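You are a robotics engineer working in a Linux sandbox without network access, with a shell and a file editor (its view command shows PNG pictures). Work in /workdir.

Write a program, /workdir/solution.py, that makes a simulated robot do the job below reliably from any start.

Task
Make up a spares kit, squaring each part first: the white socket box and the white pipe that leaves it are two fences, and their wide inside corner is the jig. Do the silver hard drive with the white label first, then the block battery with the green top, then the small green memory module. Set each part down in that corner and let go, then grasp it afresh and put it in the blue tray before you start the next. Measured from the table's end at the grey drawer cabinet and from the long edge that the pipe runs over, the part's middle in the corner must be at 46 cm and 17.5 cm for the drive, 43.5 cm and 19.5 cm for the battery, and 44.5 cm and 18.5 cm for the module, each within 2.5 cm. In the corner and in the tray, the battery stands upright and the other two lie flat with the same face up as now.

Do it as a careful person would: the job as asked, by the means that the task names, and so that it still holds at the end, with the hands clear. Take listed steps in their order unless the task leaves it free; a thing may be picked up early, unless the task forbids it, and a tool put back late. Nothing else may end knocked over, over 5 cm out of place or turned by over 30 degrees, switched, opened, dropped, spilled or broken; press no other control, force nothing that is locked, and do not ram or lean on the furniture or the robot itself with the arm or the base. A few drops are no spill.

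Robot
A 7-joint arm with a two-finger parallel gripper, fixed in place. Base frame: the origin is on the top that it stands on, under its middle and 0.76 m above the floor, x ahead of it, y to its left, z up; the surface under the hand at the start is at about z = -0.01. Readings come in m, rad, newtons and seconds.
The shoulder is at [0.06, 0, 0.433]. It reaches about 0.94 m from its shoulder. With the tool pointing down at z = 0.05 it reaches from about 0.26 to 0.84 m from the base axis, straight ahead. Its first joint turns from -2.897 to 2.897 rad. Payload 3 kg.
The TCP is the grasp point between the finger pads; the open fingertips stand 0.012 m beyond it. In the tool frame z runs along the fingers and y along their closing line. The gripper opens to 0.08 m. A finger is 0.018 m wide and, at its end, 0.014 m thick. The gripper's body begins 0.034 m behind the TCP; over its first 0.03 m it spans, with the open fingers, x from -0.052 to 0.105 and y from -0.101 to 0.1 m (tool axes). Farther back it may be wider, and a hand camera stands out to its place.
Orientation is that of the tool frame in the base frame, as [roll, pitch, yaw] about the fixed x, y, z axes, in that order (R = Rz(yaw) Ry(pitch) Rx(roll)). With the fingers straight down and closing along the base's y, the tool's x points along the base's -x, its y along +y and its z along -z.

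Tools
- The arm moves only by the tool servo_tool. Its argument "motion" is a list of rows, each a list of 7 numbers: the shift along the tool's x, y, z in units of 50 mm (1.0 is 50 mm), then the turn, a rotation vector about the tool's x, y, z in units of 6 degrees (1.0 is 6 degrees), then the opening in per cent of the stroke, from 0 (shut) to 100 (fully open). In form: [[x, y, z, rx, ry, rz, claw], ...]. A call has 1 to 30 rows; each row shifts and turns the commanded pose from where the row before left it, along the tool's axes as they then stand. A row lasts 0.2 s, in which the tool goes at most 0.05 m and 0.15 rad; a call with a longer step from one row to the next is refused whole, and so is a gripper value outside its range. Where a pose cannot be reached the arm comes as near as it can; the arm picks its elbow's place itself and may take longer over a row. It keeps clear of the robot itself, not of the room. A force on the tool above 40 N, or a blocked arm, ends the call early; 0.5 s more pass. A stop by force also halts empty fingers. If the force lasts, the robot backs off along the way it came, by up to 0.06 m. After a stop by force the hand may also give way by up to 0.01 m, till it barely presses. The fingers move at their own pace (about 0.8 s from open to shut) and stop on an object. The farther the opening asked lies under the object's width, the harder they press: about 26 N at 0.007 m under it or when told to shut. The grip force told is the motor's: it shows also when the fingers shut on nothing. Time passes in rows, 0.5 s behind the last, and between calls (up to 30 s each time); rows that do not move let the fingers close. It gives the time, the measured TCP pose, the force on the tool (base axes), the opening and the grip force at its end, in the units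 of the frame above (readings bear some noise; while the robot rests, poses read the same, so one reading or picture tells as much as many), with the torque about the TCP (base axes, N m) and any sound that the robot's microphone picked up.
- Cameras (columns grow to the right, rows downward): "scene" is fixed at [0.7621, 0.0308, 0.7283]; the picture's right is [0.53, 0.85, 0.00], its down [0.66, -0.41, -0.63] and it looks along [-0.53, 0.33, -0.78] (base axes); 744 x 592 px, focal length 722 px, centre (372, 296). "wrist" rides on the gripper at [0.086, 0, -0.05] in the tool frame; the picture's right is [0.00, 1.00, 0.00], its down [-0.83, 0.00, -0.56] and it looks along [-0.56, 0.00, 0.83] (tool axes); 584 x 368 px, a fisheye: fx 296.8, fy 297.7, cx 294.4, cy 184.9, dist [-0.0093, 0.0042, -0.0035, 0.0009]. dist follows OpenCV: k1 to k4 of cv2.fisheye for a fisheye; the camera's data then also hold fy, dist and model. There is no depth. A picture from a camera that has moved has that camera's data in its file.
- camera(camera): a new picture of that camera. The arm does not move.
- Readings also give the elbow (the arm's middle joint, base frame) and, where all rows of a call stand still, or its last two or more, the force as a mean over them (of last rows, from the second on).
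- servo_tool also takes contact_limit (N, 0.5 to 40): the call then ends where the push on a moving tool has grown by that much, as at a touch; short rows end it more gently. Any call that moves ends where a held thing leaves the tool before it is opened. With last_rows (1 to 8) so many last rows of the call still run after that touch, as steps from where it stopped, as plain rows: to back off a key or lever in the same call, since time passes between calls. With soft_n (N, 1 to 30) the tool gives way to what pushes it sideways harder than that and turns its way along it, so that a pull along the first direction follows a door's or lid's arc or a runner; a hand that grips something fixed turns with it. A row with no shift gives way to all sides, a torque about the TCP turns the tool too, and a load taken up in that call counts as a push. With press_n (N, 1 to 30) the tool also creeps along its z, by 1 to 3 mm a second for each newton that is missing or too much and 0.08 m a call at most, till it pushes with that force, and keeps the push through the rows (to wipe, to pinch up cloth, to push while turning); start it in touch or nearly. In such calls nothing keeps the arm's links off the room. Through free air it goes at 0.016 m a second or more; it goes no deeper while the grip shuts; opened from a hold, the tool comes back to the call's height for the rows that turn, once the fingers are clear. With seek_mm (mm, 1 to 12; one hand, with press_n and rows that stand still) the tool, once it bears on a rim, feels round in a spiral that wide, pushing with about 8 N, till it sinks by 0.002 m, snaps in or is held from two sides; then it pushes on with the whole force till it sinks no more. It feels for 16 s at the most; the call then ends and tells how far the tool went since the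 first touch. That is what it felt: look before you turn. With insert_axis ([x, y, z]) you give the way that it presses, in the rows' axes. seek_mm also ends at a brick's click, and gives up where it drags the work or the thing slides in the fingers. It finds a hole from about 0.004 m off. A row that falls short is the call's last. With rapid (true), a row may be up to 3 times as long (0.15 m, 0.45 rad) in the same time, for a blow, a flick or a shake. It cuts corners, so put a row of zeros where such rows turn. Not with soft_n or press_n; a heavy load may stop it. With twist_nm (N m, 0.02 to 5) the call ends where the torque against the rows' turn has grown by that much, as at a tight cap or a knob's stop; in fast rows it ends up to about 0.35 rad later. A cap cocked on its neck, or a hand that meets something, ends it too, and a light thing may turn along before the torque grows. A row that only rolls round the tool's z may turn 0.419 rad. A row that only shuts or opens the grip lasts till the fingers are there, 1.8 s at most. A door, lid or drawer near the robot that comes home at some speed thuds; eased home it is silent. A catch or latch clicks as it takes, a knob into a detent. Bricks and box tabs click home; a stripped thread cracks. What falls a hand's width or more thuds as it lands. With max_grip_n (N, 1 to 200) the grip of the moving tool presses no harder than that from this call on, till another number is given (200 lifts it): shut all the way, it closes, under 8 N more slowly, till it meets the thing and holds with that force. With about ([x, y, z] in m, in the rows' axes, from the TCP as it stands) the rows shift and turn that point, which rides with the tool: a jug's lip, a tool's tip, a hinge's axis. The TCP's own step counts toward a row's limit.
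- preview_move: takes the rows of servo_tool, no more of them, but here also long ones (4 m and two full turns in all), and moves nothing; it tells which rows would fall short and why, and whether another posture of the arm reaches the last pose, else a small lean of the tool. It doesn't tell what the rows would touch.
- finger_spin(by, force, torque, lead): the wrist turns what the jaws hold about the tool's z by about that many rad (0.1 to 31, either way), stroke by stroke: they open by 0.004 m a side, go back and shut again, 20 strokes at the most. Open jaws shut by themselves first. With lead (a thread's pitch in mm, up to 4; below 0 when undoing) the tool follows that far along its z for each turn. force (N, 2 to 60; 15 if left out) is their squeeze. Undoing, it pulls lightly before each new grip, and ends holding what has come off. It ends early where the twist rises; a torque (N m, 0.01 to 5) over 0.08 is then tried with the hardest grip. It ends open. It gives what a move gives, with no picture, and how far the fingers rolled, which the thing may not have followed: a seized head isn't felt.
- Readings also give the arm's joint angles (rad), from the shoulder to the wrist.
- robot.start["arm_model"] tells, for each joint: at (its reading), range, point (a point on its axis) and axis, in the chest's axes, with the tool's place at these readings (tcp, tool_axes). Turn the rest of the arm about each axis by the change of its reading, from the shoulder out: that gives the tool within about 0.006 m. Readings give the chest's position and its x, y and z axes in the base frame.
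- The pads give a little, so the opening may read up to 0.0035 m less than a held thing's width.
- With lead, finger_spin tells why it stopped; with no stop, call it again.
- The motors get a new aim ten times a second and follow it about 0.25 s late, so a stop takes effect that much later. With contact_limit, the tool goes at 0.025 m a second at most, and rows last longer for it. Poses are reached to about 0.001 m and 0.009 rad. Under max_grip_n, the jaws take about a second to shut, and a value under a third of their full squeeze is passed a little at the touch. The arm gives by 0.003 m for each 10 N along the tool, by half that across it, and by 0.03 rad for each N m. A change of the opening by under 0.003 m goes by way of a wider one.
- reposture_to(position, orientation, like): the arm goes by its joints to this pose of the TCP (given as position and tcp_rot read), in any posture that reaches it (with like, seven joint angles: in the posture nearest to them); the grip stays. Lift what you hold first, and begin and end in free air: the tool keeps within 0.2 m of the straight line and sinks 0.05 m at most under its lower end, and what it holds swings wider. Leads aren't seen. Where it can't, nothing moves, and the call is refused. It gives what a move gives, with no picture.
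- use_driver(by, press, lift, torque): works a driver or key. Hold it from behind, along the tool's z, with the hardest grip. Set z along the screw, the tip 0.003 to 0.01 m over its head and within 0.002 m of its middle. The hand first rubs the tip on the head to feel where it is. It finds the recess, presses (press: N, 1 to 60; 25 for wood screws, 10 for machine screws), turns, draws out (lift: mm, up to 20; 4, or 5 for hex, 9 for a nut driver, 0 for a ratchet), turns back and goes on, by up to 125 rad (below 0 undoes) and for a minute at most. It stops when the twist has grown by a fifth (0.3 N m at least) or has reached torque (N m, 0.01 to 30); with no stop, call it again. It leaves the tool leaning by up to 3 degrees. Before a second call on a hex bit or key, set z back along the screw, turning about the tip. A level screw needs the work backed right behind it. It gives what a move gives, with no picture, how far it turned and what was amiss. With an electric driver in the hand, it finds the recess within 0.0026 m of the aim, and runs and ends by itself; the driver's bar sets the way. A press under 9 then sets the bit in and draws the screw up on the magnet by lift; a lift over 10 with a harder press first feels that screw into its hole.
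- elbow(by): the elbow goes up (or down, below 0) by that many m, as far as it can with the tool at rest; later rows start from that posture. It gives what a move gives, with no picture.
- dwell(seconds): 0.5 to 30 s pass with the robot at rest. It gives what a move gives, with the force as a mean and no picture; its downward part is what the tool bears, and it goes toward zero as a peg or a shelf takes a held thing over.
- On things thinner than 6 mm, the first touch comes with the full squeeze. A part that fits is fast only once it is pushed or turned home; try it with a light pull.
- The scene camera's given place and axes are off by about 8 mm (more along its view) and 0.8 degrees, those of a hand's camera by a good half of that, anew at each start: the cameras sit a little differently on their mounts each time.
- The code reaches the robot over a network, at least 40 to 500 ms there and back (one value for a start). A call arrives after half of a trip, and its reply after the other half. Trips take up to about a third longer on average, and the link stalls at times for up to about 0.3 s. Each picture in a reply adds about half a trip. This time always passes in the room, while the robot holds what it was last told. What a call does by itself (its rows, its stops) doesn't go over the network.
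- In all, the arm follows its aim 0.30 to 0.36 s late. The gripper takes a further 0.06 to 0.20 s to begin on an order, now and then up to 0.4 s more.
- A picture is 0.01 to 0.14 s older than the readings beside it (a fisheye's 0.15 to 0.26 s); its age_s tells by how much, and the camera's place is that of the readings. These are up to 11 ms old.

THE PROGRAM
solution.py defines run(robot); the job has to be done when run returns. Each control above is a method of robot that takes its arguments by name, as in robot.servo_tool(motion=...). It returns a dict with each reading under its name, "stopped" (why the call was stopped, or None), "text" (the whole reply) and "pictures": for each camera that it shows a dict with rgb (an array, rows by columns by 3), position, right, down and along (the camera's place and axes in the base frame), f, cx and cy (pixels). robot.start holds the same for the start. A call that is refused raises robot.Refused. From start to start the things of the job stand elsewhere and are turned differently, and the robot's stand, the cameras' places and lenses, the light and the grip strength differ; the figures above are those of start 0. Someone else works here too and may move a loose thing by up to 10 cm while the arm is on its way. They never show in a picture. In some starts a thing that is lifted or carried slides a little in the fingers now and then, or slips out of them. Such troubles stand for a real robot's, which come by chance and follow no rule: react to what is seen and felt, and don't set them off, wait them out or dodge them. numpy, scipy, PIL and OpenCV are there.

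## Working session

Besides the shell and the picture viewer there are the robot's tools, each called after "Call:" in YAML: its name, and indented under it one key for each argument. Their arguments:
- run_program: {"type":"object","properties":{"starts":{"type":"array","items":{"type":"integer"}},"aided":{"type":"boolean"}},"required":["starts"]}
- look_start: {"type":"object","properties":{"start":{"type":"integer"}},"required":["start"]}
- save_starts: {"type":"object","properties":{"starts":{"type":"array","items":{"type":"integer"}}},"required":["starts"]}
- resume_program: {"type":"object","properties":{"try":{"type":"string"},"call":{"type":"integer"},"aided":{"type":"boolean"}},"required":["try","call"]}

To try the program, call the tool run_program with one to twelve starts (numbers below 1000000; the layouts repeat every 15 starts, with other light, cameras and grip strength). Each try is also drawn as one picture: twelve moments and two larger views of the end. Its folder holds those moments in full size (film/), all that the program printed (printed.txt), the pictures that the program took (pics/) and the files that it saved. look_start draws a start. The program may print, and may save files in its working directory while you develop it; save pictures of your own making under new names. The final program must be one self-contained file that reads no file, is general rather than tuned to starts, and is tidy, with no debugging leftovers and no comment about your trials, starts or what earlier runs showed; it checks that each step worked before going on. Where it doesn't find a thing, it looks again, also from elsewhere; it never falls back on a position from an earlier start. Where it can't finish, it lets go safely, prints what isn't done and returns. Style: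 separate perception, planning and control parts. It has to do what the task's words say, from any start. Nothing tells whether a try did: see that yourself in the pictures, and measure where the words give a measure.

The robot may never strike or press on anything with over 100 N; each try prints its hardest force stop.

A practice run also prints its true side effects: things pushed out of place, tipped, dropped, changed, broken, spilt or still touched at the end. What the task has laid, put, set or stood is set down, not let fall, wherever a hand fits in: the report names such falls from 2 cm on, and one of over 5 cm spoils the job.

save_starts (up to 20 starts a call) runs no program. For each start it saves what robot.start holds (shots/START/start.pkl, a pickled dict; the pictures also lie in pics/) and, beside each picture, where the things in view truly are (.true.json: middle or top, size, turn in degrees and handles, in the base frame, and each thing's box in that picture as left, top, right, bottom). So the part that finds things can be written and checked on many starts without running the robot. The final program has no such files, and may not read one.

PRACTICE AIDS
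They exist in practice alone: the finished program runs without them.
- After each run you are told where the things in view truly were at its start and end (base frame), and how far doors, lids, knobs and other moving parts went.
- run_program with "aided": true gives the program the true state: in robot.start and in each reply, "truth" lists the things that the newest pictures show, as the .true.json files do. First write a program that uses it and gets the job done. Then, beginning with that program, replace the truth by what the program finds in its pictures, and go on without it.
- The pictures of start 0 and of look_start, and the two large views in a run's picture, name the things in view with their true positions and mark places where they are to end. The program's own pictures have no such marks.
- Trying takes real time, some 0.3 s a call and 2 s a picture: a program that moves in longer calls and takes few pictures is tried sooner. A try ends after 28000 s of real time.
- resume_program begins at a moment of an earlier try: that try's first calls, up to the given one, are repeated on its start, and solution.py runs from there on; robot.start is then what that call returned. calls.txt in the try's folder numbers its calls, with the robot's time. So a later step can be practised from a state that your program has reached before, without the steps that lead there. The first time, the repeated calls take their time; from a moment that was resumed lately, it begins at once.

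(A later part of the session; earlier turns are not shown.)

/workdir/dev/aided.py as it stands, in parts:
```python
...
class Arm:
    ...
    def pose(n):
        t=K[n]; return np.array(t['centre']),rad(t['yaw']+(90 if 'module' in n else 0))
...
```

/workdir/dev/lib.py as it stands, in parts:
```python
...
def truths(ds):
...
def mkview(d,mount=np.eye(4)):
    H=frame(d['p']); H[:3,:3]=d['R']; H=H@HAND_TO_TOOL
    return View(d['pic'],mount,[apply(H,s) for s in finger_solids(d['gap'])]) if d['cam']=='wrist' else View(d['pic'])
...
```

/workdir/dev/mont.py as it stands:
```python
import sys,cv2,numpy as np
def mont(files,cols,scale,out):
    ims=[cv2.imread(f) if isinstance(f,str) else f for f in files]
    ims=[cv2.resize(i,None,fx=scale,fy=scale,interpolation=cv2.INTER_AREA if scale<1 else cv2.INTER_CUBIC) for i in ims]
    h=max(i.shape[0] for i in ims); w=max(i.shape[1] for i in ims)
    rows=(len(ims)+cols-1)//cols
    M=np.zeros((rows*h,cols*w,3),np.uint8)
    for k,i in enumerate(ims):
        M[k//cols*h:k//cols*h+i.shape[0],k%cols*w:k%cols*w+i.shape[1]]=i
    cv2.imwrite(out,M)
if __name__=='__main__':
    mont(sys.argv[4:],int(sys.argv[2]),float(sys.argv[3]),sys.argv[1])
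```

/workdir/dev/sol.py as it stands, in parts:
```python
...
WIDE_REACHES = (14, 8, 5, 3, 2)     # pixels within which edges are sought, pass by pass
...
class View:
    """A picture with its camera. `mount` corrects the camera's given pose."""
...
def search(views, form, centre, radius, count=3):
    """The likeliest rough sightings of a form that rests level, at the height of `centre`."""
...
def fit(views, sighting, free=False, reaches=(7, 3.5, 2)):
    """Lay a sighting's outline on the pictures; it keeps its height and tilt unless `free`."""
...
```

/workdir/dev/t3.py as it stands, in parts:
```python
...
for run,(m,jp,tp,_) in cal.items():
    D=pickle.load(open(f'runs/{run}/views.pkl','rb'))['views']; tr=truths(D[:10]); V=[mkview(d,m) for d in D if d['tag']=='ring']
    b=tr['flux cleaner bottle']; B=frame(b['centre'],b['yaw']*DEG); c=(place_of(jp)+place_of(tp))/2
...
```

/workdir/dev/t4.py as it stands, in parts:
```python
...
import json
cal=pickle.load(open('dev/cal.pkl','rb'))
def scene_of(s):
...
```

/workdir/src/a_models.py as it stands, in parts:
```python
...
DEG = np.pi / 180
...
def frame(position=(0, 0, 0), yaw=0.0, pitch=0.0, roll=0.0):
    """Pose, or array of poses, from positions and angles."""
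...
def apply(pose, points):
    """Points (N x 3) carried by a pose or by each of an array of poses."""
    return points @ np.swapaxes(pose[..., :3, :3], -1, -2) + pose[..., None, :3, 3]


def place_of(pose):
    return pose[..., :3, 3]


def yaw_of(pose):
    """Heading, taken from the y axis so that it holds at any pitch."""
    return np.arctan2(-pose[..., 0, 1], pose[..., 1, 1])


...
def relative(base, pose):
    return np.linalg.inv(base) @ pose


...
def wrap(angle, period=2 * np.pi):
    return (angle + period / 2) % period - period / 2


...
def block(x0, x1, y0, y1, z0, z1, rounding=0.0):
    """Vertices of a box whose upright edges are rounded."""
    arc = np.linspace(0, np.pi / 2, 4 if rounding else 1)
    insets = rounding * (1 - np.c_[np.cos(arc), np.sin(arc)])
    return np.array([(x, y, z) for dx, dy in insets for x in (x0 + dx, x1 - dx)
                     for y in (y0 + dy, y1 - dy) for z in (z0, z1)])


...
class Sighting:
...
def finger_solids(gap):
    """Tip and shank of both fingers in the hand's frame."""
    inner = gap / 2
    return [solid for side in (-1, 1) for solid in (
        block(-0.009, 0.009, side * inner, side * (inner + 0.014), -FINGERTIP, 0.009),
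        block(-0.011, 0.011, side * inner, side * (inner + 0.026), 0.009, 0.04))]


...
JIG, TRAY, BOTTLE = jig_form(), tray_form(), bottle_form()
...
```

Call:
run_program:
  starts: [0]
  aided: true

```text
start 0: the program ran to its end; ended at 464 s after 285 calls; force stops 0; side effects: none; picture: runs/006_start0/film.png
truly, at the start (base frame, m): spare hard drive middle [0.402, 0.315, -0.006], turned -127.0 degrees; orange work table top [0.751, 0.907, -0.01], turned -135.0 degrees; blue parts tray top [0.275, 0.474, -0.007], turned -132.0 degrees; block battery middle [0.375, 0.225, 0.014], turned -9.0 degrees; spare memory module middle [0.275, 0.278, -0.008], turned -147.0 degrees; blue parts tray middle [0.275, 0.474, -0.001], turned -132.0 degrees; dusting brush middle [0.151, 0.317, -0.006], turned -51.0 degrees; socket box switch middle [0.517, 0.41, 0.035], turned to 12.0 degrees (shut -12.0, open 12.0); block battery middle [0.367, 0.17, 0.014], turned -150.0 degrees; flux cleaner bottle middle [0.41, 0.071, 0.102], turned 115.0 degrees; flux cleaner bottle trigger middle [0.423, 0.043, 0.17], turned to -0.0 degrees (shut 0.0, open 20.0); insulating tape middle [0.509, 0.17, 0.0], turned -135.0 degrees; foam wiping pad middle [0.576, 0.237, 0.002]
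truly, at the end (base frame, m): spare hard drive middle [0.297, 0.498, -0.002], turned 138.0 degrees; blue parts tray top [0.275, 0.474, -0.007], turned -132.0 degrees; block battery middle [0.209, 0.459, 0.018], turned 138.0 degrees; spare memory module middle [0.256, 0.422, -0.004], turned 48.0 degrees; socket box switch middle [0.517, 0.41, 0.035], turned to 12.0 degrees (shut -12.0, open 12.0); blue parts tray middle [0.275, 0.474, -0.001], turned -132.0 degrees; block battery middle [0.367, 0.17, 0.014], turned -150.0 degrees; flux cleaner bottle trigger middle [0.423, 0.043, 0.17], turned to -0.0 degrees (shut 0.0, open 20.0); dusting brush middle [0.151, 0.317, -0.006], turned -51.0 degrees; foam wiping pad middle [0.576, 0.237, 0.002]; flux cleaner bottle middle [0.41, 0.071, 0.102], turned 115.0 degrees; insulating tape middle [0.509, 0.17, 0.0], turned -135.0 degrees; hair dryer plug middle [0.665, 0.559, 0.039], turned -135.0 degrees
truly, parts that move: socket box switch turns from -12 (shut) to 12 (open) degrees: 12 at the start, 12 to 12 on the way, 12 at the end; flux cleaner bottle trigger turns from 0 (shut) to 20 (open) degrees: -0 at the start, -0 to -0 on the way, -0 at the end
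The kit is complete: all three parts were squared and are in the tray.
```

```bash
cd /workdir; grep -v '   \.' runs/006_start0/log.txt | cut -c1-150 | tail -n +16
```

```text
        module2 [ 0.274  0.278 -0.01 ] y123 t0 q1.00 err [-1.1  0.3] 0d tilt 0 m0.59 
        battery45 [ 0.366  0.171 -0.01 ] y30 t0 q0.71 err [-1.   0.9] -0d tilt 0 m0.35 
        bottle230 [ 0.399  0.092 -0.01 ] y4 t0 q0.50 err [-11.5  20.6] 69d tilt 0 m0.24
[79 c54] SCENE pic14 
        jig40 [ 0.546  0.37  -0.01 ] y45 t0 q0.00 m0.00 
        tray18 [ 0.275  0.475 -0.01 ] y48 t0 q0.70 err [-0.4  1. ] -0d tilt 0 m0.47 
        drive7 [ 0.402  0.315 -0.01 ] y53 t0 q0.91 err [-0.2 -0.3] 0d tilt 0 m0.74 
        battery45 [ 0.374  0.225 -0.01 ] y172 t0 q0.74 err [-0.8  0. ] 1d tilt 0 m0.43 
        module2 [ 0.275  0.278 -0.01 ] y123 t0 q0.94 err [-0.5  0.2] 0d tilt 0 m0.53 
        battery45 [ 0.366  0.171 -0.01 ] y30 t0 q0.70 err [-0.8  0.7] 0d tilt 0 m0.34 
        bottle230 [ 0.399  0.091 -0.01 ] y16 t0 q0.44 err [-11.4  20. ] 81d tilt 0 m0.18
[79 c54] PLAN w0.07 b0.007 off0 p0 c2.0 -> [ 0.6306  0.3784 -0.0097] tilt 0
[85 c58] LOOK pic14 drive7 [ 0.402  0.314 -0.01 ] y53 t0 q0.99 err [-0.2 -0.8] -0d tilt 0 m0.87 moved 0.4
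[117 c74] LOOK pic15 drive7 [ 0.63   0.378 -0.01 ] y-45 t0 q0.64 err [-0.9  0.2] 0d tilt 0 m0.34 moved 0.6
[117 c74] INJIG hard drive True [  3. -14.] [  4. -15.]
[117 c74] PLAN w0.07 b0.007 off0 p0 c1.6 -> [ 0.2961  0.4987 -0.0067] tilt 0
[122 c78] LOOK pic16 drive7 [ 0.63   0.378 -0.01 ] y-45 t0 q0.68 err [-0.9 -0. ] -0d tilt 0 m0.38 moved 0.2
[143 c92] LOOK pic17 tray18 [ 0.273  0.475 -0.01 ] y48 t0 q0.86 err [-2.1  1.4] -0d tilt 0 m0.42 moved 1.8
[179 c118] SCENE pic23 
        jig40 [ 0.546  0.37  -0.01 ] y45 t0 q0.00 m0.00 
        tray18 [ 0.275  0.475 -0.01 ] y48 t0 q0.78 err [-0.2  0.9] -0d tilt 0 m0.49 
        drive7 [ 0.297  0.499 -0.007] y138 t0 q0.85 err [0.  0.9] 0d tilt 0 m0.70 
        battery45 [ 0.374  0.225 -0.01 ] y172 t0 q0.67 err [-0.9  0.1] 1d tilt 0 m0.36 
        module2 [ 0.275  0.278 -0.01 ] y123 t0 q0.93 err [-0.5  0.2] 0d tilt 0 m0.50 
        battery45 [ 0.366  0.171 -0.01 ] y30 t0 q0.77 err [-0.7  0.6] -0d tilt 0 m0.40 
        bottle230 [ 0.399  0.091 -0.01 ] y41 t0 q0.44 err [-10.8  19.5] -74d tilt 0 m0.18
[179 c118] ASTRAY pic23 battery45 [ 0.374  0.225 -0.01 ] y-8 t0 q0.67 err [-0.8  0.1] 1d tilt 0
[222 c142] ASTRAY pic28 battery45 [ 0.374  0.225 -0.01 ] y171 t0 q0.65 err [-0.8 -0.1] -0d tilt 0
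[222 c142] PLAN w0.017 b0.033 off9 p0 c7.6 -> [ 0.5917  0.3792 -0.0097] tilt 0
[239 c149] LOOK pic28 battery45 [ 0.375  0.225 -0.01 ] y169 t0 q0.74 err [ 0.4 -0.1] -2d tilt 0 m0.22 moved 1.2
[281 c167] LOOK pic29 battery45 [ 0.59  0.38 -0.01] y-45 t0 q0.94 err [-2.   1.3] -0d tilt 0 m0.78 moved 2.0
[281 c167] INJIG battery True [ 2. -4.] [ 2. -6.]
[281 c167] PLAN w0.017 b0.033 off0 p0 c0.3 -> [ 0.2076  0.4603 -0.0067] tilt 0
[285 c171] LOOK pic30 battery45 [ 0.59  0.38 -0.01] y-45 t0 q0.92 err [-1.6  0.8] 0d tilt 0 m0.76 moved 0.6
[312 c186] LOOK pic31 tray18 [ 0.275  0.474 -0.01 ] y48 t0 q0.99 err [0.1 0.2] -0d tilt 0 m0.56 moved 0.8
[355 c215] SCENE pic37 
        jig40 [ 0.546  0.37  -0.01 ] y45 t0 q0.00 m0.00 
        tray18 [ 0.275  0.475 -0.01 ] y48 t0 q0.85 err [-0.2  1. ] -0d tilt 0 m0.57 
        drive7 [ 0.297  0.499 -0.007] y138 t0 q0.72 err [-0.2  0.8] 0d tilt 0 m0.50 
        battery45 [ 0.208  0.46  -0.007] y137 t0 q0.70 err [-0.7  0.5] -1d tilt 0 m0.31 
        module2 [ 0.274  0.278 -0.01 ] y123 t0 q0.92 err [-0.6  0.2] 0d tilt 0 m0.49 
        battery45 [ 0.366  0.171 -0.01 ] y28 t0 q0.77 err [-0.9  1. ] -2d tilt 0 m0.41 
        bottle230 [ 0.411  0.082 -0.01 ] y49 t0 q0.24 err [ 1.2 10.9] -66d tilt 0 m0.05
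[355 c215] PLAN w0.03 b0.002 off-0 p0 c1.6 -> [ 0.6115  0.3764 -0.0097] tilt 0
[368 c220] LOOK pic37 module2 [ 0.275  0.277 -0.01 ] y123 t0 q0.85 err [ 0.3 -0.5] -0d tilt 0 m0.54 moved 1.2
[402 c238] LOOK pic38 module2 [ 0.61   0.378 -0.01 ] y-45 t0 q0.88 err [-1.1  0.6] 0d tilt 0 m0.63 moved 2.1
[402 c238] INJIG memory module True [  4. -10.] [  4. -11.]
[402 c238] PLAN w0.03 b0.002 off16 p0 c3.7 -> [ 0.2548  0.423  -0.0067] tilt 0
[405 c242] LOOK pic39 module2 [ 0.61   0.378 -0.01 ] y-45 t0 q0.94 err [-1.4  0.8] 0d tilt 0 m0.67 moved 0.3
[426 c256] LOOK pic40 tray18 [ 0.273  0.475 -0.01 ] y48 t0 q0.70 err [-1.5  1. ] -0d tilt 0 m0.24 moved 1.3
[464 c285] SCENE pic46 
        jig40 [ 0.546  0.37  -0.01 ] y45 t0 q0.00 m0.00 
        tray18 [ 0.274  0.475 -0.01 ] y48 t0 q0.88 err [-0.6  0.8] -0d tilt 0 m0.58 
        drive7 [ 0.296  0.499 -0.007] y138 t0 q0.72 err [-0.6  0.9] 0d tilt 0 m0.50 
        battery45 [ 0.208  0.459 -0.007] y138 t0 q0.70 err [-0.8  0.4] -0d tilt 0 m0.35 
        module2 [ 0.256  0.423 -0.007] y138 t0 q0.66 err [-0.5  0.8] -0d tilt 0 m0.35 
        battery45 [ 0.366  0.171 -0.01 ] y31 t0 q0.76 err [-1.   0.7] 1d tilt 0 m0.41 
        bottle230 [ 0.399  0.09  -0.01 ] y9 t0 q0.48 err [-11.   19.5] 74d tilt 0 m0.22
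```

View /workdir/runs/006_start0/film.png

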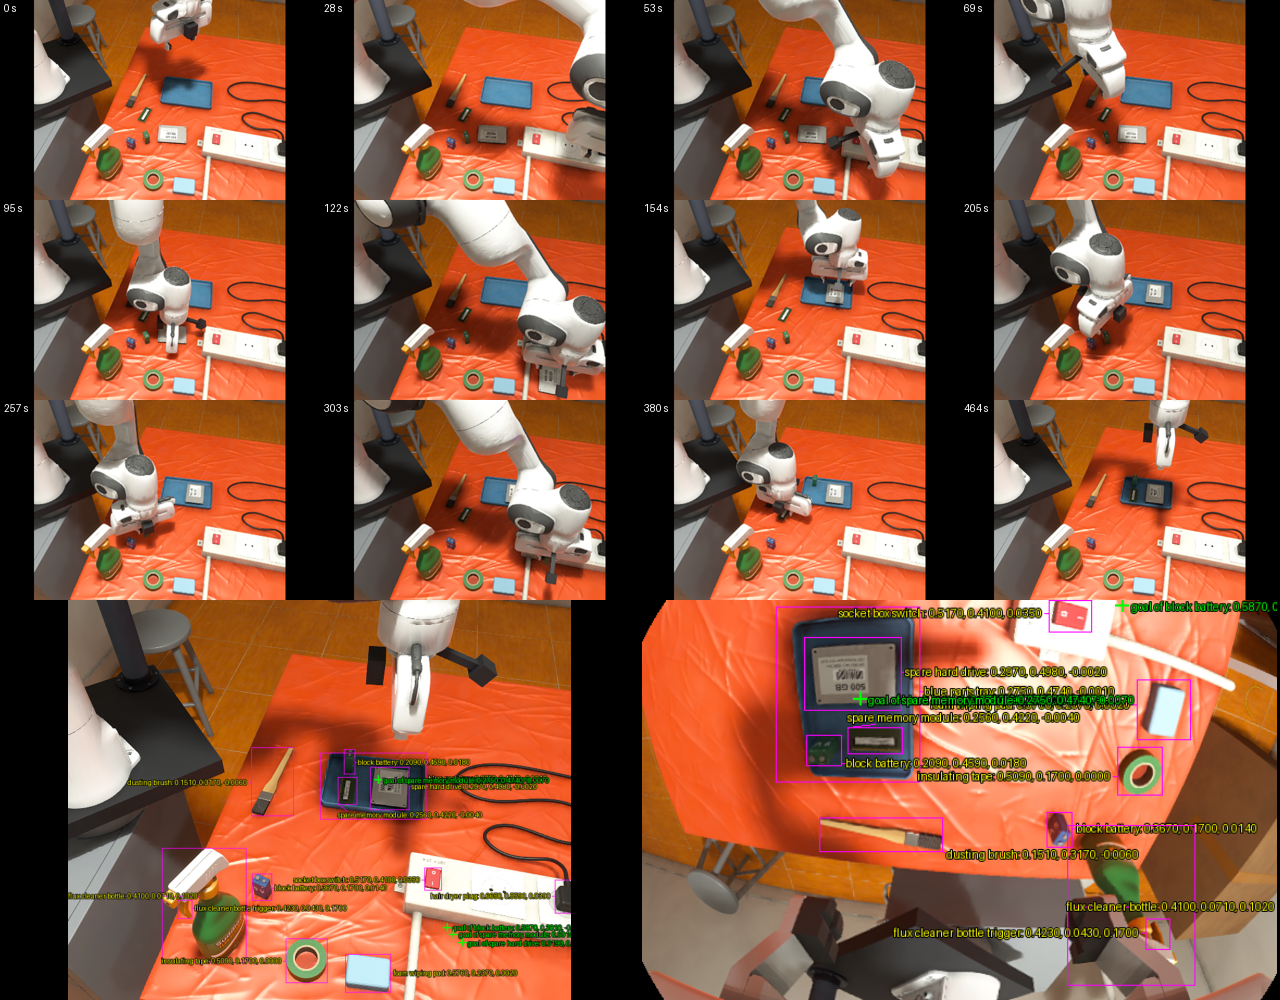

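```bash
cd /workdir && ls runs/006_start0/film runs/006_start0/pics | head -24; tail -3 runs/006_start0/calls.txt; grep '   \.' runs/006_start0/log.txt | tail -1; python - <<'EOF'
import cv2,sys
sys.path.insert(0,'dev')
from mont import mont
import glob
a=cv2.imread('runs/006_start0/film.png')[600:760,330:530]
ims=[cv2.resize(a,None,fx=2.5,fy=2.5)]
for s in (3,8,9,11,12,13,14):
    ims.append(cv2.imread(f'shots/{s}/pics/000_scene.png')[:400,:600])
mont(ims,4,.8,'dev/m1.png')
EOF
```

```text
runs/006_start0/film:
00_0s.png
01_28s.png
02_53s.png
03_69s.png
04_95s.png
05_122s.png
06_154s.png
07_205s.png
08_257s.png
09_303s.png
10_380s.png
11_464s.png

runs/006_start0/pics:
000_scene.json
000_scene.png
000_wrist.json
000_wrist.png
003_scene.json
003_scene.png
006_wrist.json
006_wrist.png
010_wrist.json
283 463.2 s servo_tool
284 464.2 s dwell
285 464.3 s camera
[464 c284]    . dwell 0  [0.3793, 0.4087, 0.3012] F [-0.1, -0.5, 0.1] gap 0.0798 q [ 0.86  0.1   0.04  2.31  0.    0.73 -3.14] 
```

View /workdir/dev/m1.png

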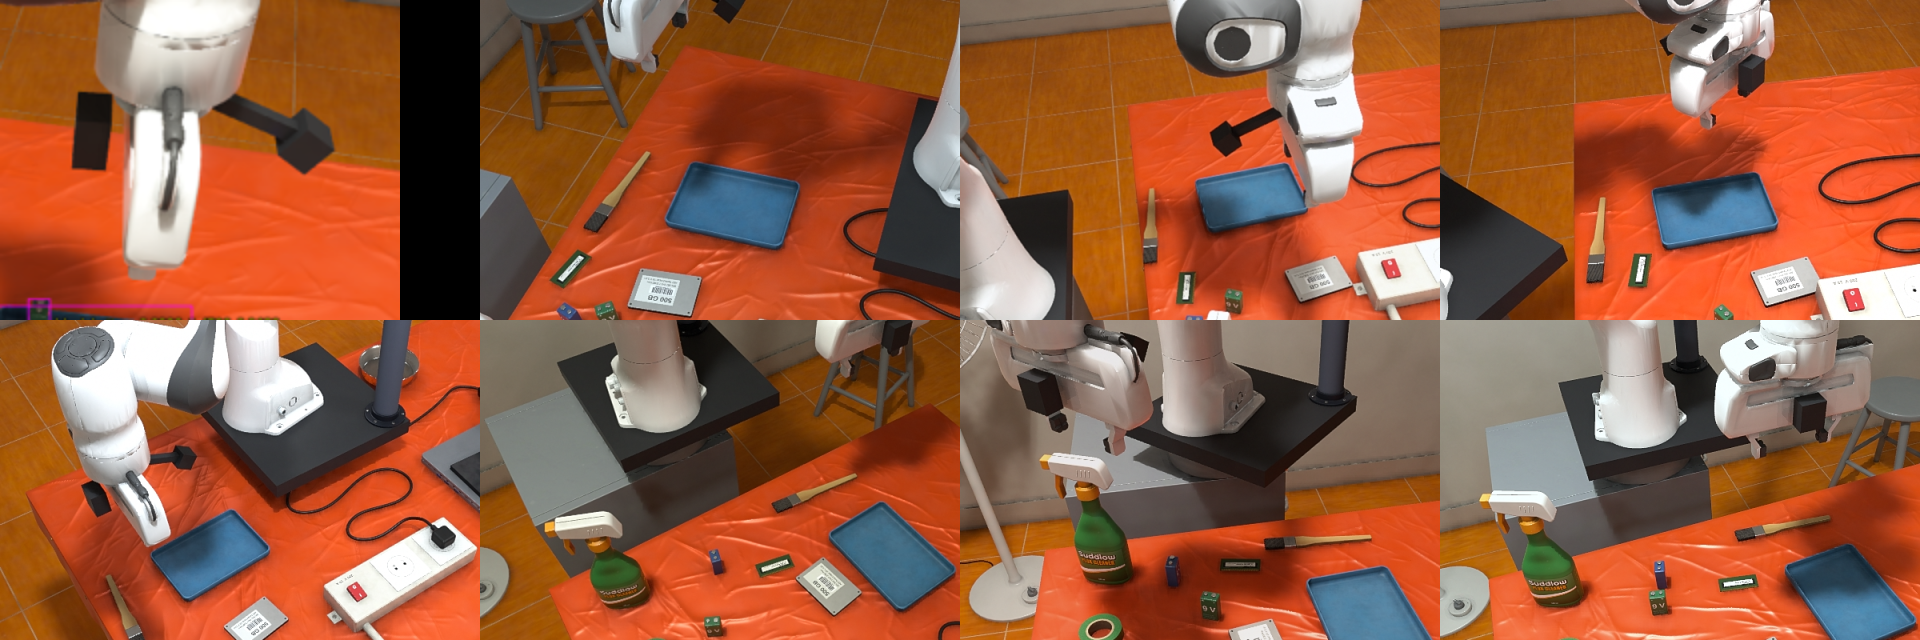

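```bash
cd /workdir && cat >> dev/lib.py <<'EOF'
def load(run):
    D=pickle.load(open(glob.glob(f'runs/{run}/views.pkl')[0],'rb')); return D['views'],D['scenes']
def view(d,mount=None):
    return View(d['pic'],d['mount'] if mount is None else mount,[apply(d['pose'],s) for s in finger_solids(d['gap'])])
EOF
cat > dev/t6.py <<'EOF'
from lib import *
cal=pickle.load(open('dev/cal.pkl','rb')); sets=[]
for run,(m,jp,tp,_) in cal.items():
    D=pickle.load(open(f'runs/{run}/views.pkl','rb'))['views']; sets.append((truths(D[:10]),[mkview(d,m) for d in D if d['tag']=='ring'],jp))
D,S=load('006_start0')
for s in S[2:]: sets.append((truths(D[:10]),[view(d) for d in D[s['n']-5:s['n']]],s['jig']))
for tr,V,jp in sets:
    b=tr['flux cleaner bottle']; B=frame(b['centre'],b['yaw']*DEG); o=[]; g=search(V,BOTTLE,place_of(jp),.5,1)[0]
    for a,r,h in((.036,.026,.08),(.036,.026,.06),(.04,.026,.07)):
        F=replace(BOTTLE,solids=[block(-r,r,-r,r,0.003,h,r)*(a/r,1,1)])
        f=max((fit(V,Sighting(F,g.pose@frame(yaw=y)),reaches=WIDE_REACHES) for y in np.arange(4)*45*DEG),key=lambda s:s.quality); o+=[(place_of(relative(B,f.pose))[:2]*1000).round(),round(wrap(yaw_of(f.pose)/DEG-b['yaw'],180)),round(f.quality,2),'|']
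    print(*o)
EOF
python dev/t6.py
```

```text
[15.  1.] 3 0.41 | [16. -0.] 3 0.38 | [11. -1.] 9 0.42 |
[15. -1.] 3 0.44 | [17.  5.] -30 0.42 | [11. -3.] 10 0.43 |
[14. -0.] 0 0.49 | [16.  4.] -28 0.43 | [10. -3.] 9 0.45 |
[16.  0.] -4 0.58 | [16.  1.] -7 0.48 | [13. -1.] -1 0.5 |
[17.  4.] -26 0.53 | [17.  4.] -27 0.5 | [12. -3.] 10 0.52 |
[16. -1.] 5 0.45 | [16. -1.] 5 0.43 | [11. -2.] 8 0.44 |
[15.  1.] 0 0.38 | [17.  9.] -41 0.35 | [12. -1.] 8 0.33 |
[16.  1.] 0 0.45 | [15.  0.] 3 0.35 | [12. -1.] 6 0.41 |
[15. -0.] 8 0.44 | [16. -2.] 16 0.41 | [12. -1.] 8 0.47 |
[17.  6.] -27 0.44 | [17.  6.] -27 0.44 | [12. -1.] 9 0.46 |
```

```bash
cd /workdir && wc -l src/*.py dev/debug.py && cat src/a_models.py
```

```text
  233 src/a_models.py
  354 src/b_perception.py
  329 src/c_planning.py
   84 src/d_control.py
  229 src/e_job.py
   65 dev/debug.py
 1294 total
"""Make up a spares kit: square three parts in the jig, then lay them in the tray.

Sections: geometry, the things of the job, perception, planning, control, the job.
Lengths are in metres, angles in radians, poses are 4 x 4 matrices in the base frame.
"""
import contextlib
import itertools
from dataclasses import dataclass, replace

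import cv2
import numpy as np
from scipy.ndimage import map_coordinates
from scipy.optimize import least_squares
from scipy.spatial.transform import Rotation


class Setback(Exception):
    """A step did not go as planned; the message tells what was seen or felt."""


# ======================================================================================
# Geometry
# ======================================================================================

DEG = np.pi / 180
UP = np.array([0.0, 0.0, 1.0])


def frame(position=(0, 0, 0), yaw=0.0, pitch=0.0, roll=0.0):
    """Pose, or array of poses, from positions and angles."""
    position = np.asarray(position, float)
    angles = np.stack(np.broadcast_arrays(roll, pitch, yaw, position[..., 0])[:3], -1)
    pose = np.zeros(angles.shape[:-1] + (4, 4))
    turn = Rotation.from_euler("xyz", angles.reshape(-1, 3)).as_matrix()
    pose[..., :3, :3] = turn.reshape(angles.shape[:-1] + (3, 3))
    pose[..., :3, 3] = position
    pose[..., 3, 3] = 1
    return pose


def apply(pose, points):
    """Points (N x 3) carried by a pose or by each of an array of poses."""
    return points @ np.swapaxes(pose[..., :3, :3], -1, -2) + pose[..., None, :3, 3]


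def place_of(pose):
    return pose[..., :3, 3]


def yaw_of(pose):
    """Heading, taken from the y axis so that it holds at any pitch."""
    return np.arctan2(-pose[..., 0, 1], pose[..., 1, 1])


def tilt_of(pose):
    return np.arccos(np.clip(pose[..., 2, 2], -1, 1))


def shifted(pose, by):
    return frame(by) @ pose


def levelled(pose):
    return frame(place_of(pose), yaw_of(pose))


def relative(base, pose):
    return np.linalg.inv(base) @ pose


def distance(a, b):
    return np.linalg.norm(place_of(a) - place_of(b), axis=-1)


def wrap(angle, period=2 * np.pi):
    return (angle + period / 2) % period - period / 2


def ramp(value, zero, one):
    return np.clip((value - zero) / (one - zero), 0, 1)


def block(x0, x1, y0, y1, z0, z1, rounding=0.0):
    """Vertices of a box whose upright edges are rounded."""
    arc = np.linspace(0, np.pi / 2, 4 if rounding else 1)
    insets = rounding * (1 - np.c_[np.cos(arc), np.sin(arc)])
    return np.array([(x, y, z) for dx, dy in insets for x in (x0 + dx, x1 - dx)
                     for y in (y0 + dy, y1 - dy) for z in (z0, z1)])


def sheet(x0, x1, y0, y1, z, step):
    """Points that cover a level rectangle, its border included, at one or more heights."""
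    xs = np.linspace(x0, x1, int(np.ceil(abs(x1 - x0) / step)) + 1)
    ys = np.linspace(y0, y1, int(np.ceil(abs(y1 - y0) / step)) + 1)
    return np.stack(np.meshgrid(xs, ys, z), -1).reshape(-1, 3)


def grid(centre, radius, cell):
    """A level square of points, indexed by x and y."""
    ticks = np.arange(-radius, radius, cell)
    return np.stack(np.meshgrid(ticks, ticks, 0, indexing="ij"), -1)[:, :, 0] + centre


def panel(length, width, z, hole=(0, 0)):
    """Points on a centred rectangle, without those of a centred hole."""
    points = sheet(-length / 2, length / 2, -width / 2, width / 2, z, width / 24)
    return points[(np.abs(points[:, :2]) >= np.divide(hole, 2)).any(1)]


def surround(length, width, z, gap):
    """Points on a band that runs round a centred rectangle at a small distance."""
    return panel(length + 5 * gap, width + 5 * gap, z, (length + 2 * gap, width + 2 * gap))


# ======================================================================================
# The things of the job
# ======================================================================================

@dataclass(eq=False, repr=False)
class Form:
    """A thing as it rests on one face: origin under its middle, x along its length."""
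    size: tuple
    colour: str
    patches: list       # (colour class, level points) that show from above
    solids: list        # convex pieces, as vertices, that make its outline
    bulk: list          # convex pieces that the hand has to keep clear of


@dataclass(eq=False)
class Part:
    name: str
    form: Form          # as it has to rest
    fallen: tuple       # its forms when it has tipped over
    middle: tuple       # its middle in the jig, from the table's end and long edge


@dataclass(eq=False)
class Sighting:
    form: Form
    pose: np.ndarray
    quality: float = 0.0        # share of its outline that the pictures confirm

    def solids(self):
        return [apply(self.pose, solid) for solid in self.form.solids]


def box_form(size, colour, rounding, face=None, marks=None):
    """Form of a plain box whose top shows its colour on `face` and pale `marks`."""
    length, width, height = size
    patches = [(colour, panel(0.9 * length, 0.85 * width, height) if face is None else face),
               ("not " + colour, surround(length, width, height, 0.0015 + width / 20))]
    if marks is not None:
        patches.append(("pale", marks))
    solid = block(-length / 2, length / 2, -width / 2, width / 2, 0, height, rounding)
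    return Form(size, colour, patches, [solid], [solid])


def battery_form(colour):
    """An upright block battery: a coloured top with two pale studs."""
    return box_form((0.026, 0.017, 0.045), colour, 0.002,
                    face=panel(0.023, 0.014, 0.045, (0.03, 0.009)),
                    marks=panel(0.016, 0.003, 0.048, (0.01, 0.01)))


def jig_form():
    """Socket box and pipe. Origin in their wide inside corner, x along the box."""
    box = block(-0.033, 0.267, 0, 0.1, 0, 0.0395, 0.005)
    pipe = np.array([(0.008 * np.cos(a) - 0.008, y, 0.009 + 0.008 * np.sin(a))
                     for a in np.arange(24) * 15 * DEG for y in (-0.2, 0)])
    tab = block(-0.053, -0.033, 0.04, 0.06, 0, 0.007)
    switch = block(-0.006, 0.02, 0.032, 0.068, 0, 0.052)
    sockets = block(0.075, 0.26, 0.008, 0.092, 0, 0.043)
    plug = block(0.195, 0.24, 0.028, 0.125, 0, 0.072)
    beside_box = surround(0.3, 0.1, 0.02, 0.012) + (0.117, 0.05, 0)
    on_pipe = sheet(-0.012, -0.004, -0.18, -0.03, 0.012, 0.004)
    beside_pipe = np.r_[on_pipe - (0.028, 0, 0), on_pipe + (0.028, 0, 0)]
    patches = [("pale", sheet(-0.028, 0.262, 0.005, 0.095, 0.04, 0.004)), ("pale", on_pipe),
               ("cloth", beside_box), ("not pale", beside_pipe)]
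    return Form((0.3, 0.1, 0.04), "pale", patches, [box, pipe],
                [box, pipe, tab, switch, sockets, plug])


def tray_form():
    walls = [wall for side in (-1, 1) for wall in (
        block(0.096 * side, 0.1 * side, -0.07, 0.07, 0, 0.018),
        block(-0.1, 0.1, 0.066 * side, 0.07 * side, 0, 0.018))]
    return replace(box_form((0.2, 0.14, 0.018), "blue", 0.012),
                   bulk=[block(-0.1, 0.1, -0.07, 0.07, 0, TRAY_FLOOR), *walls])


def bottle_form():
    """The spray bottle, the one tall thing near the parts. Its foot gives its outline."""
    return Form((0.052, 0.052, 0.23), "green", [("green", panel(0.025, 0.025, 0.1))],
                [block(-0.026, 0.026, -0.026, 0.026, 0, 0.08, 0.026)],
                [block(-0.029, 0.029, -0.029, 0.029, 0, 0.23, 0.027)])


def finger_solids(gap):
    """Tip and shank of both fingers in the hand's frame."""
    inner = gap / 2
    return [solid for side in (-1, 1) for solid in (
        block(-0.009, 0.009, side * inner, side * (inner + 0.014), -FINGERTIP, 0.009),
        block(-0.011, 0.011, side * inner, side * (inner + 0.026), 0.009, 0.04))]


TABLE_SIZE = np.array([1.84, 0.9])
JIG_ON_TABLE = np.array([0.398, 0.215])     # the corner, from the table's end and long edge
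MIDDLE_TOLERANCE = 0.025
TRAY_FLOOR = 0.003
TRAY_ROOM = np.array([0.091, 0.061])        # half size of the floor that parts may use

JIG, TRAY, BOTTLE = jig_form(), tray_form(), bottle_form()
DRIVE = box_form((0.1, 0.07, 0.007), "pale", 0.002)
BATTERY, OTHER_BATTERY = battery_form("green"), battery_form("blue")
LYING_BATTERIES = (box_form((0.045, 0.017, 0.026), "green", 0.002),
                   box_form((0.045, 0.026, 0.017), "green", 0.002))
MODULE = box_form((0.0676, 0.03, 0.002), "green", 0,
                  face=panel(0.065, 0.024, 0.002, (0.059, 0.016)), marks=panel(0.046, 0.005, 0.003))
PARTS = (Part("hard drive", DRIVE, (), (0.46, 0.175)),
         Part("battery", BATTERY, LYING_BATTERIES, (0.435, 0.195)),
         Part("memory module", MODULE, (), (0.445, 0.185)))

# Ways to share the tray that leave room for the fingers: x, y and heading of each part.
PACKINGS = np.array([[(-0.032, 0, 90 * DEG), (0.056, 0.042, 90 * DEG), (0.05, -0.022, 90 * DEG)],
                     [(-0.038, -0.004, 0), (-0.06, 0.048, 0), (0.054, -0.016, 0)]])

# The hand's frame: origin at the TCP, z up the hand, y along the closing line, camera at -x.
HAND_TO_TOOL = frame(pitch=np.pi)
STROKE = 0.08
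FINGERTIP = 0.0122
STAND = block(-0.21, 0.145, -0.13, 0.23, 0, 0.1)    # the plate that carries the arm
```

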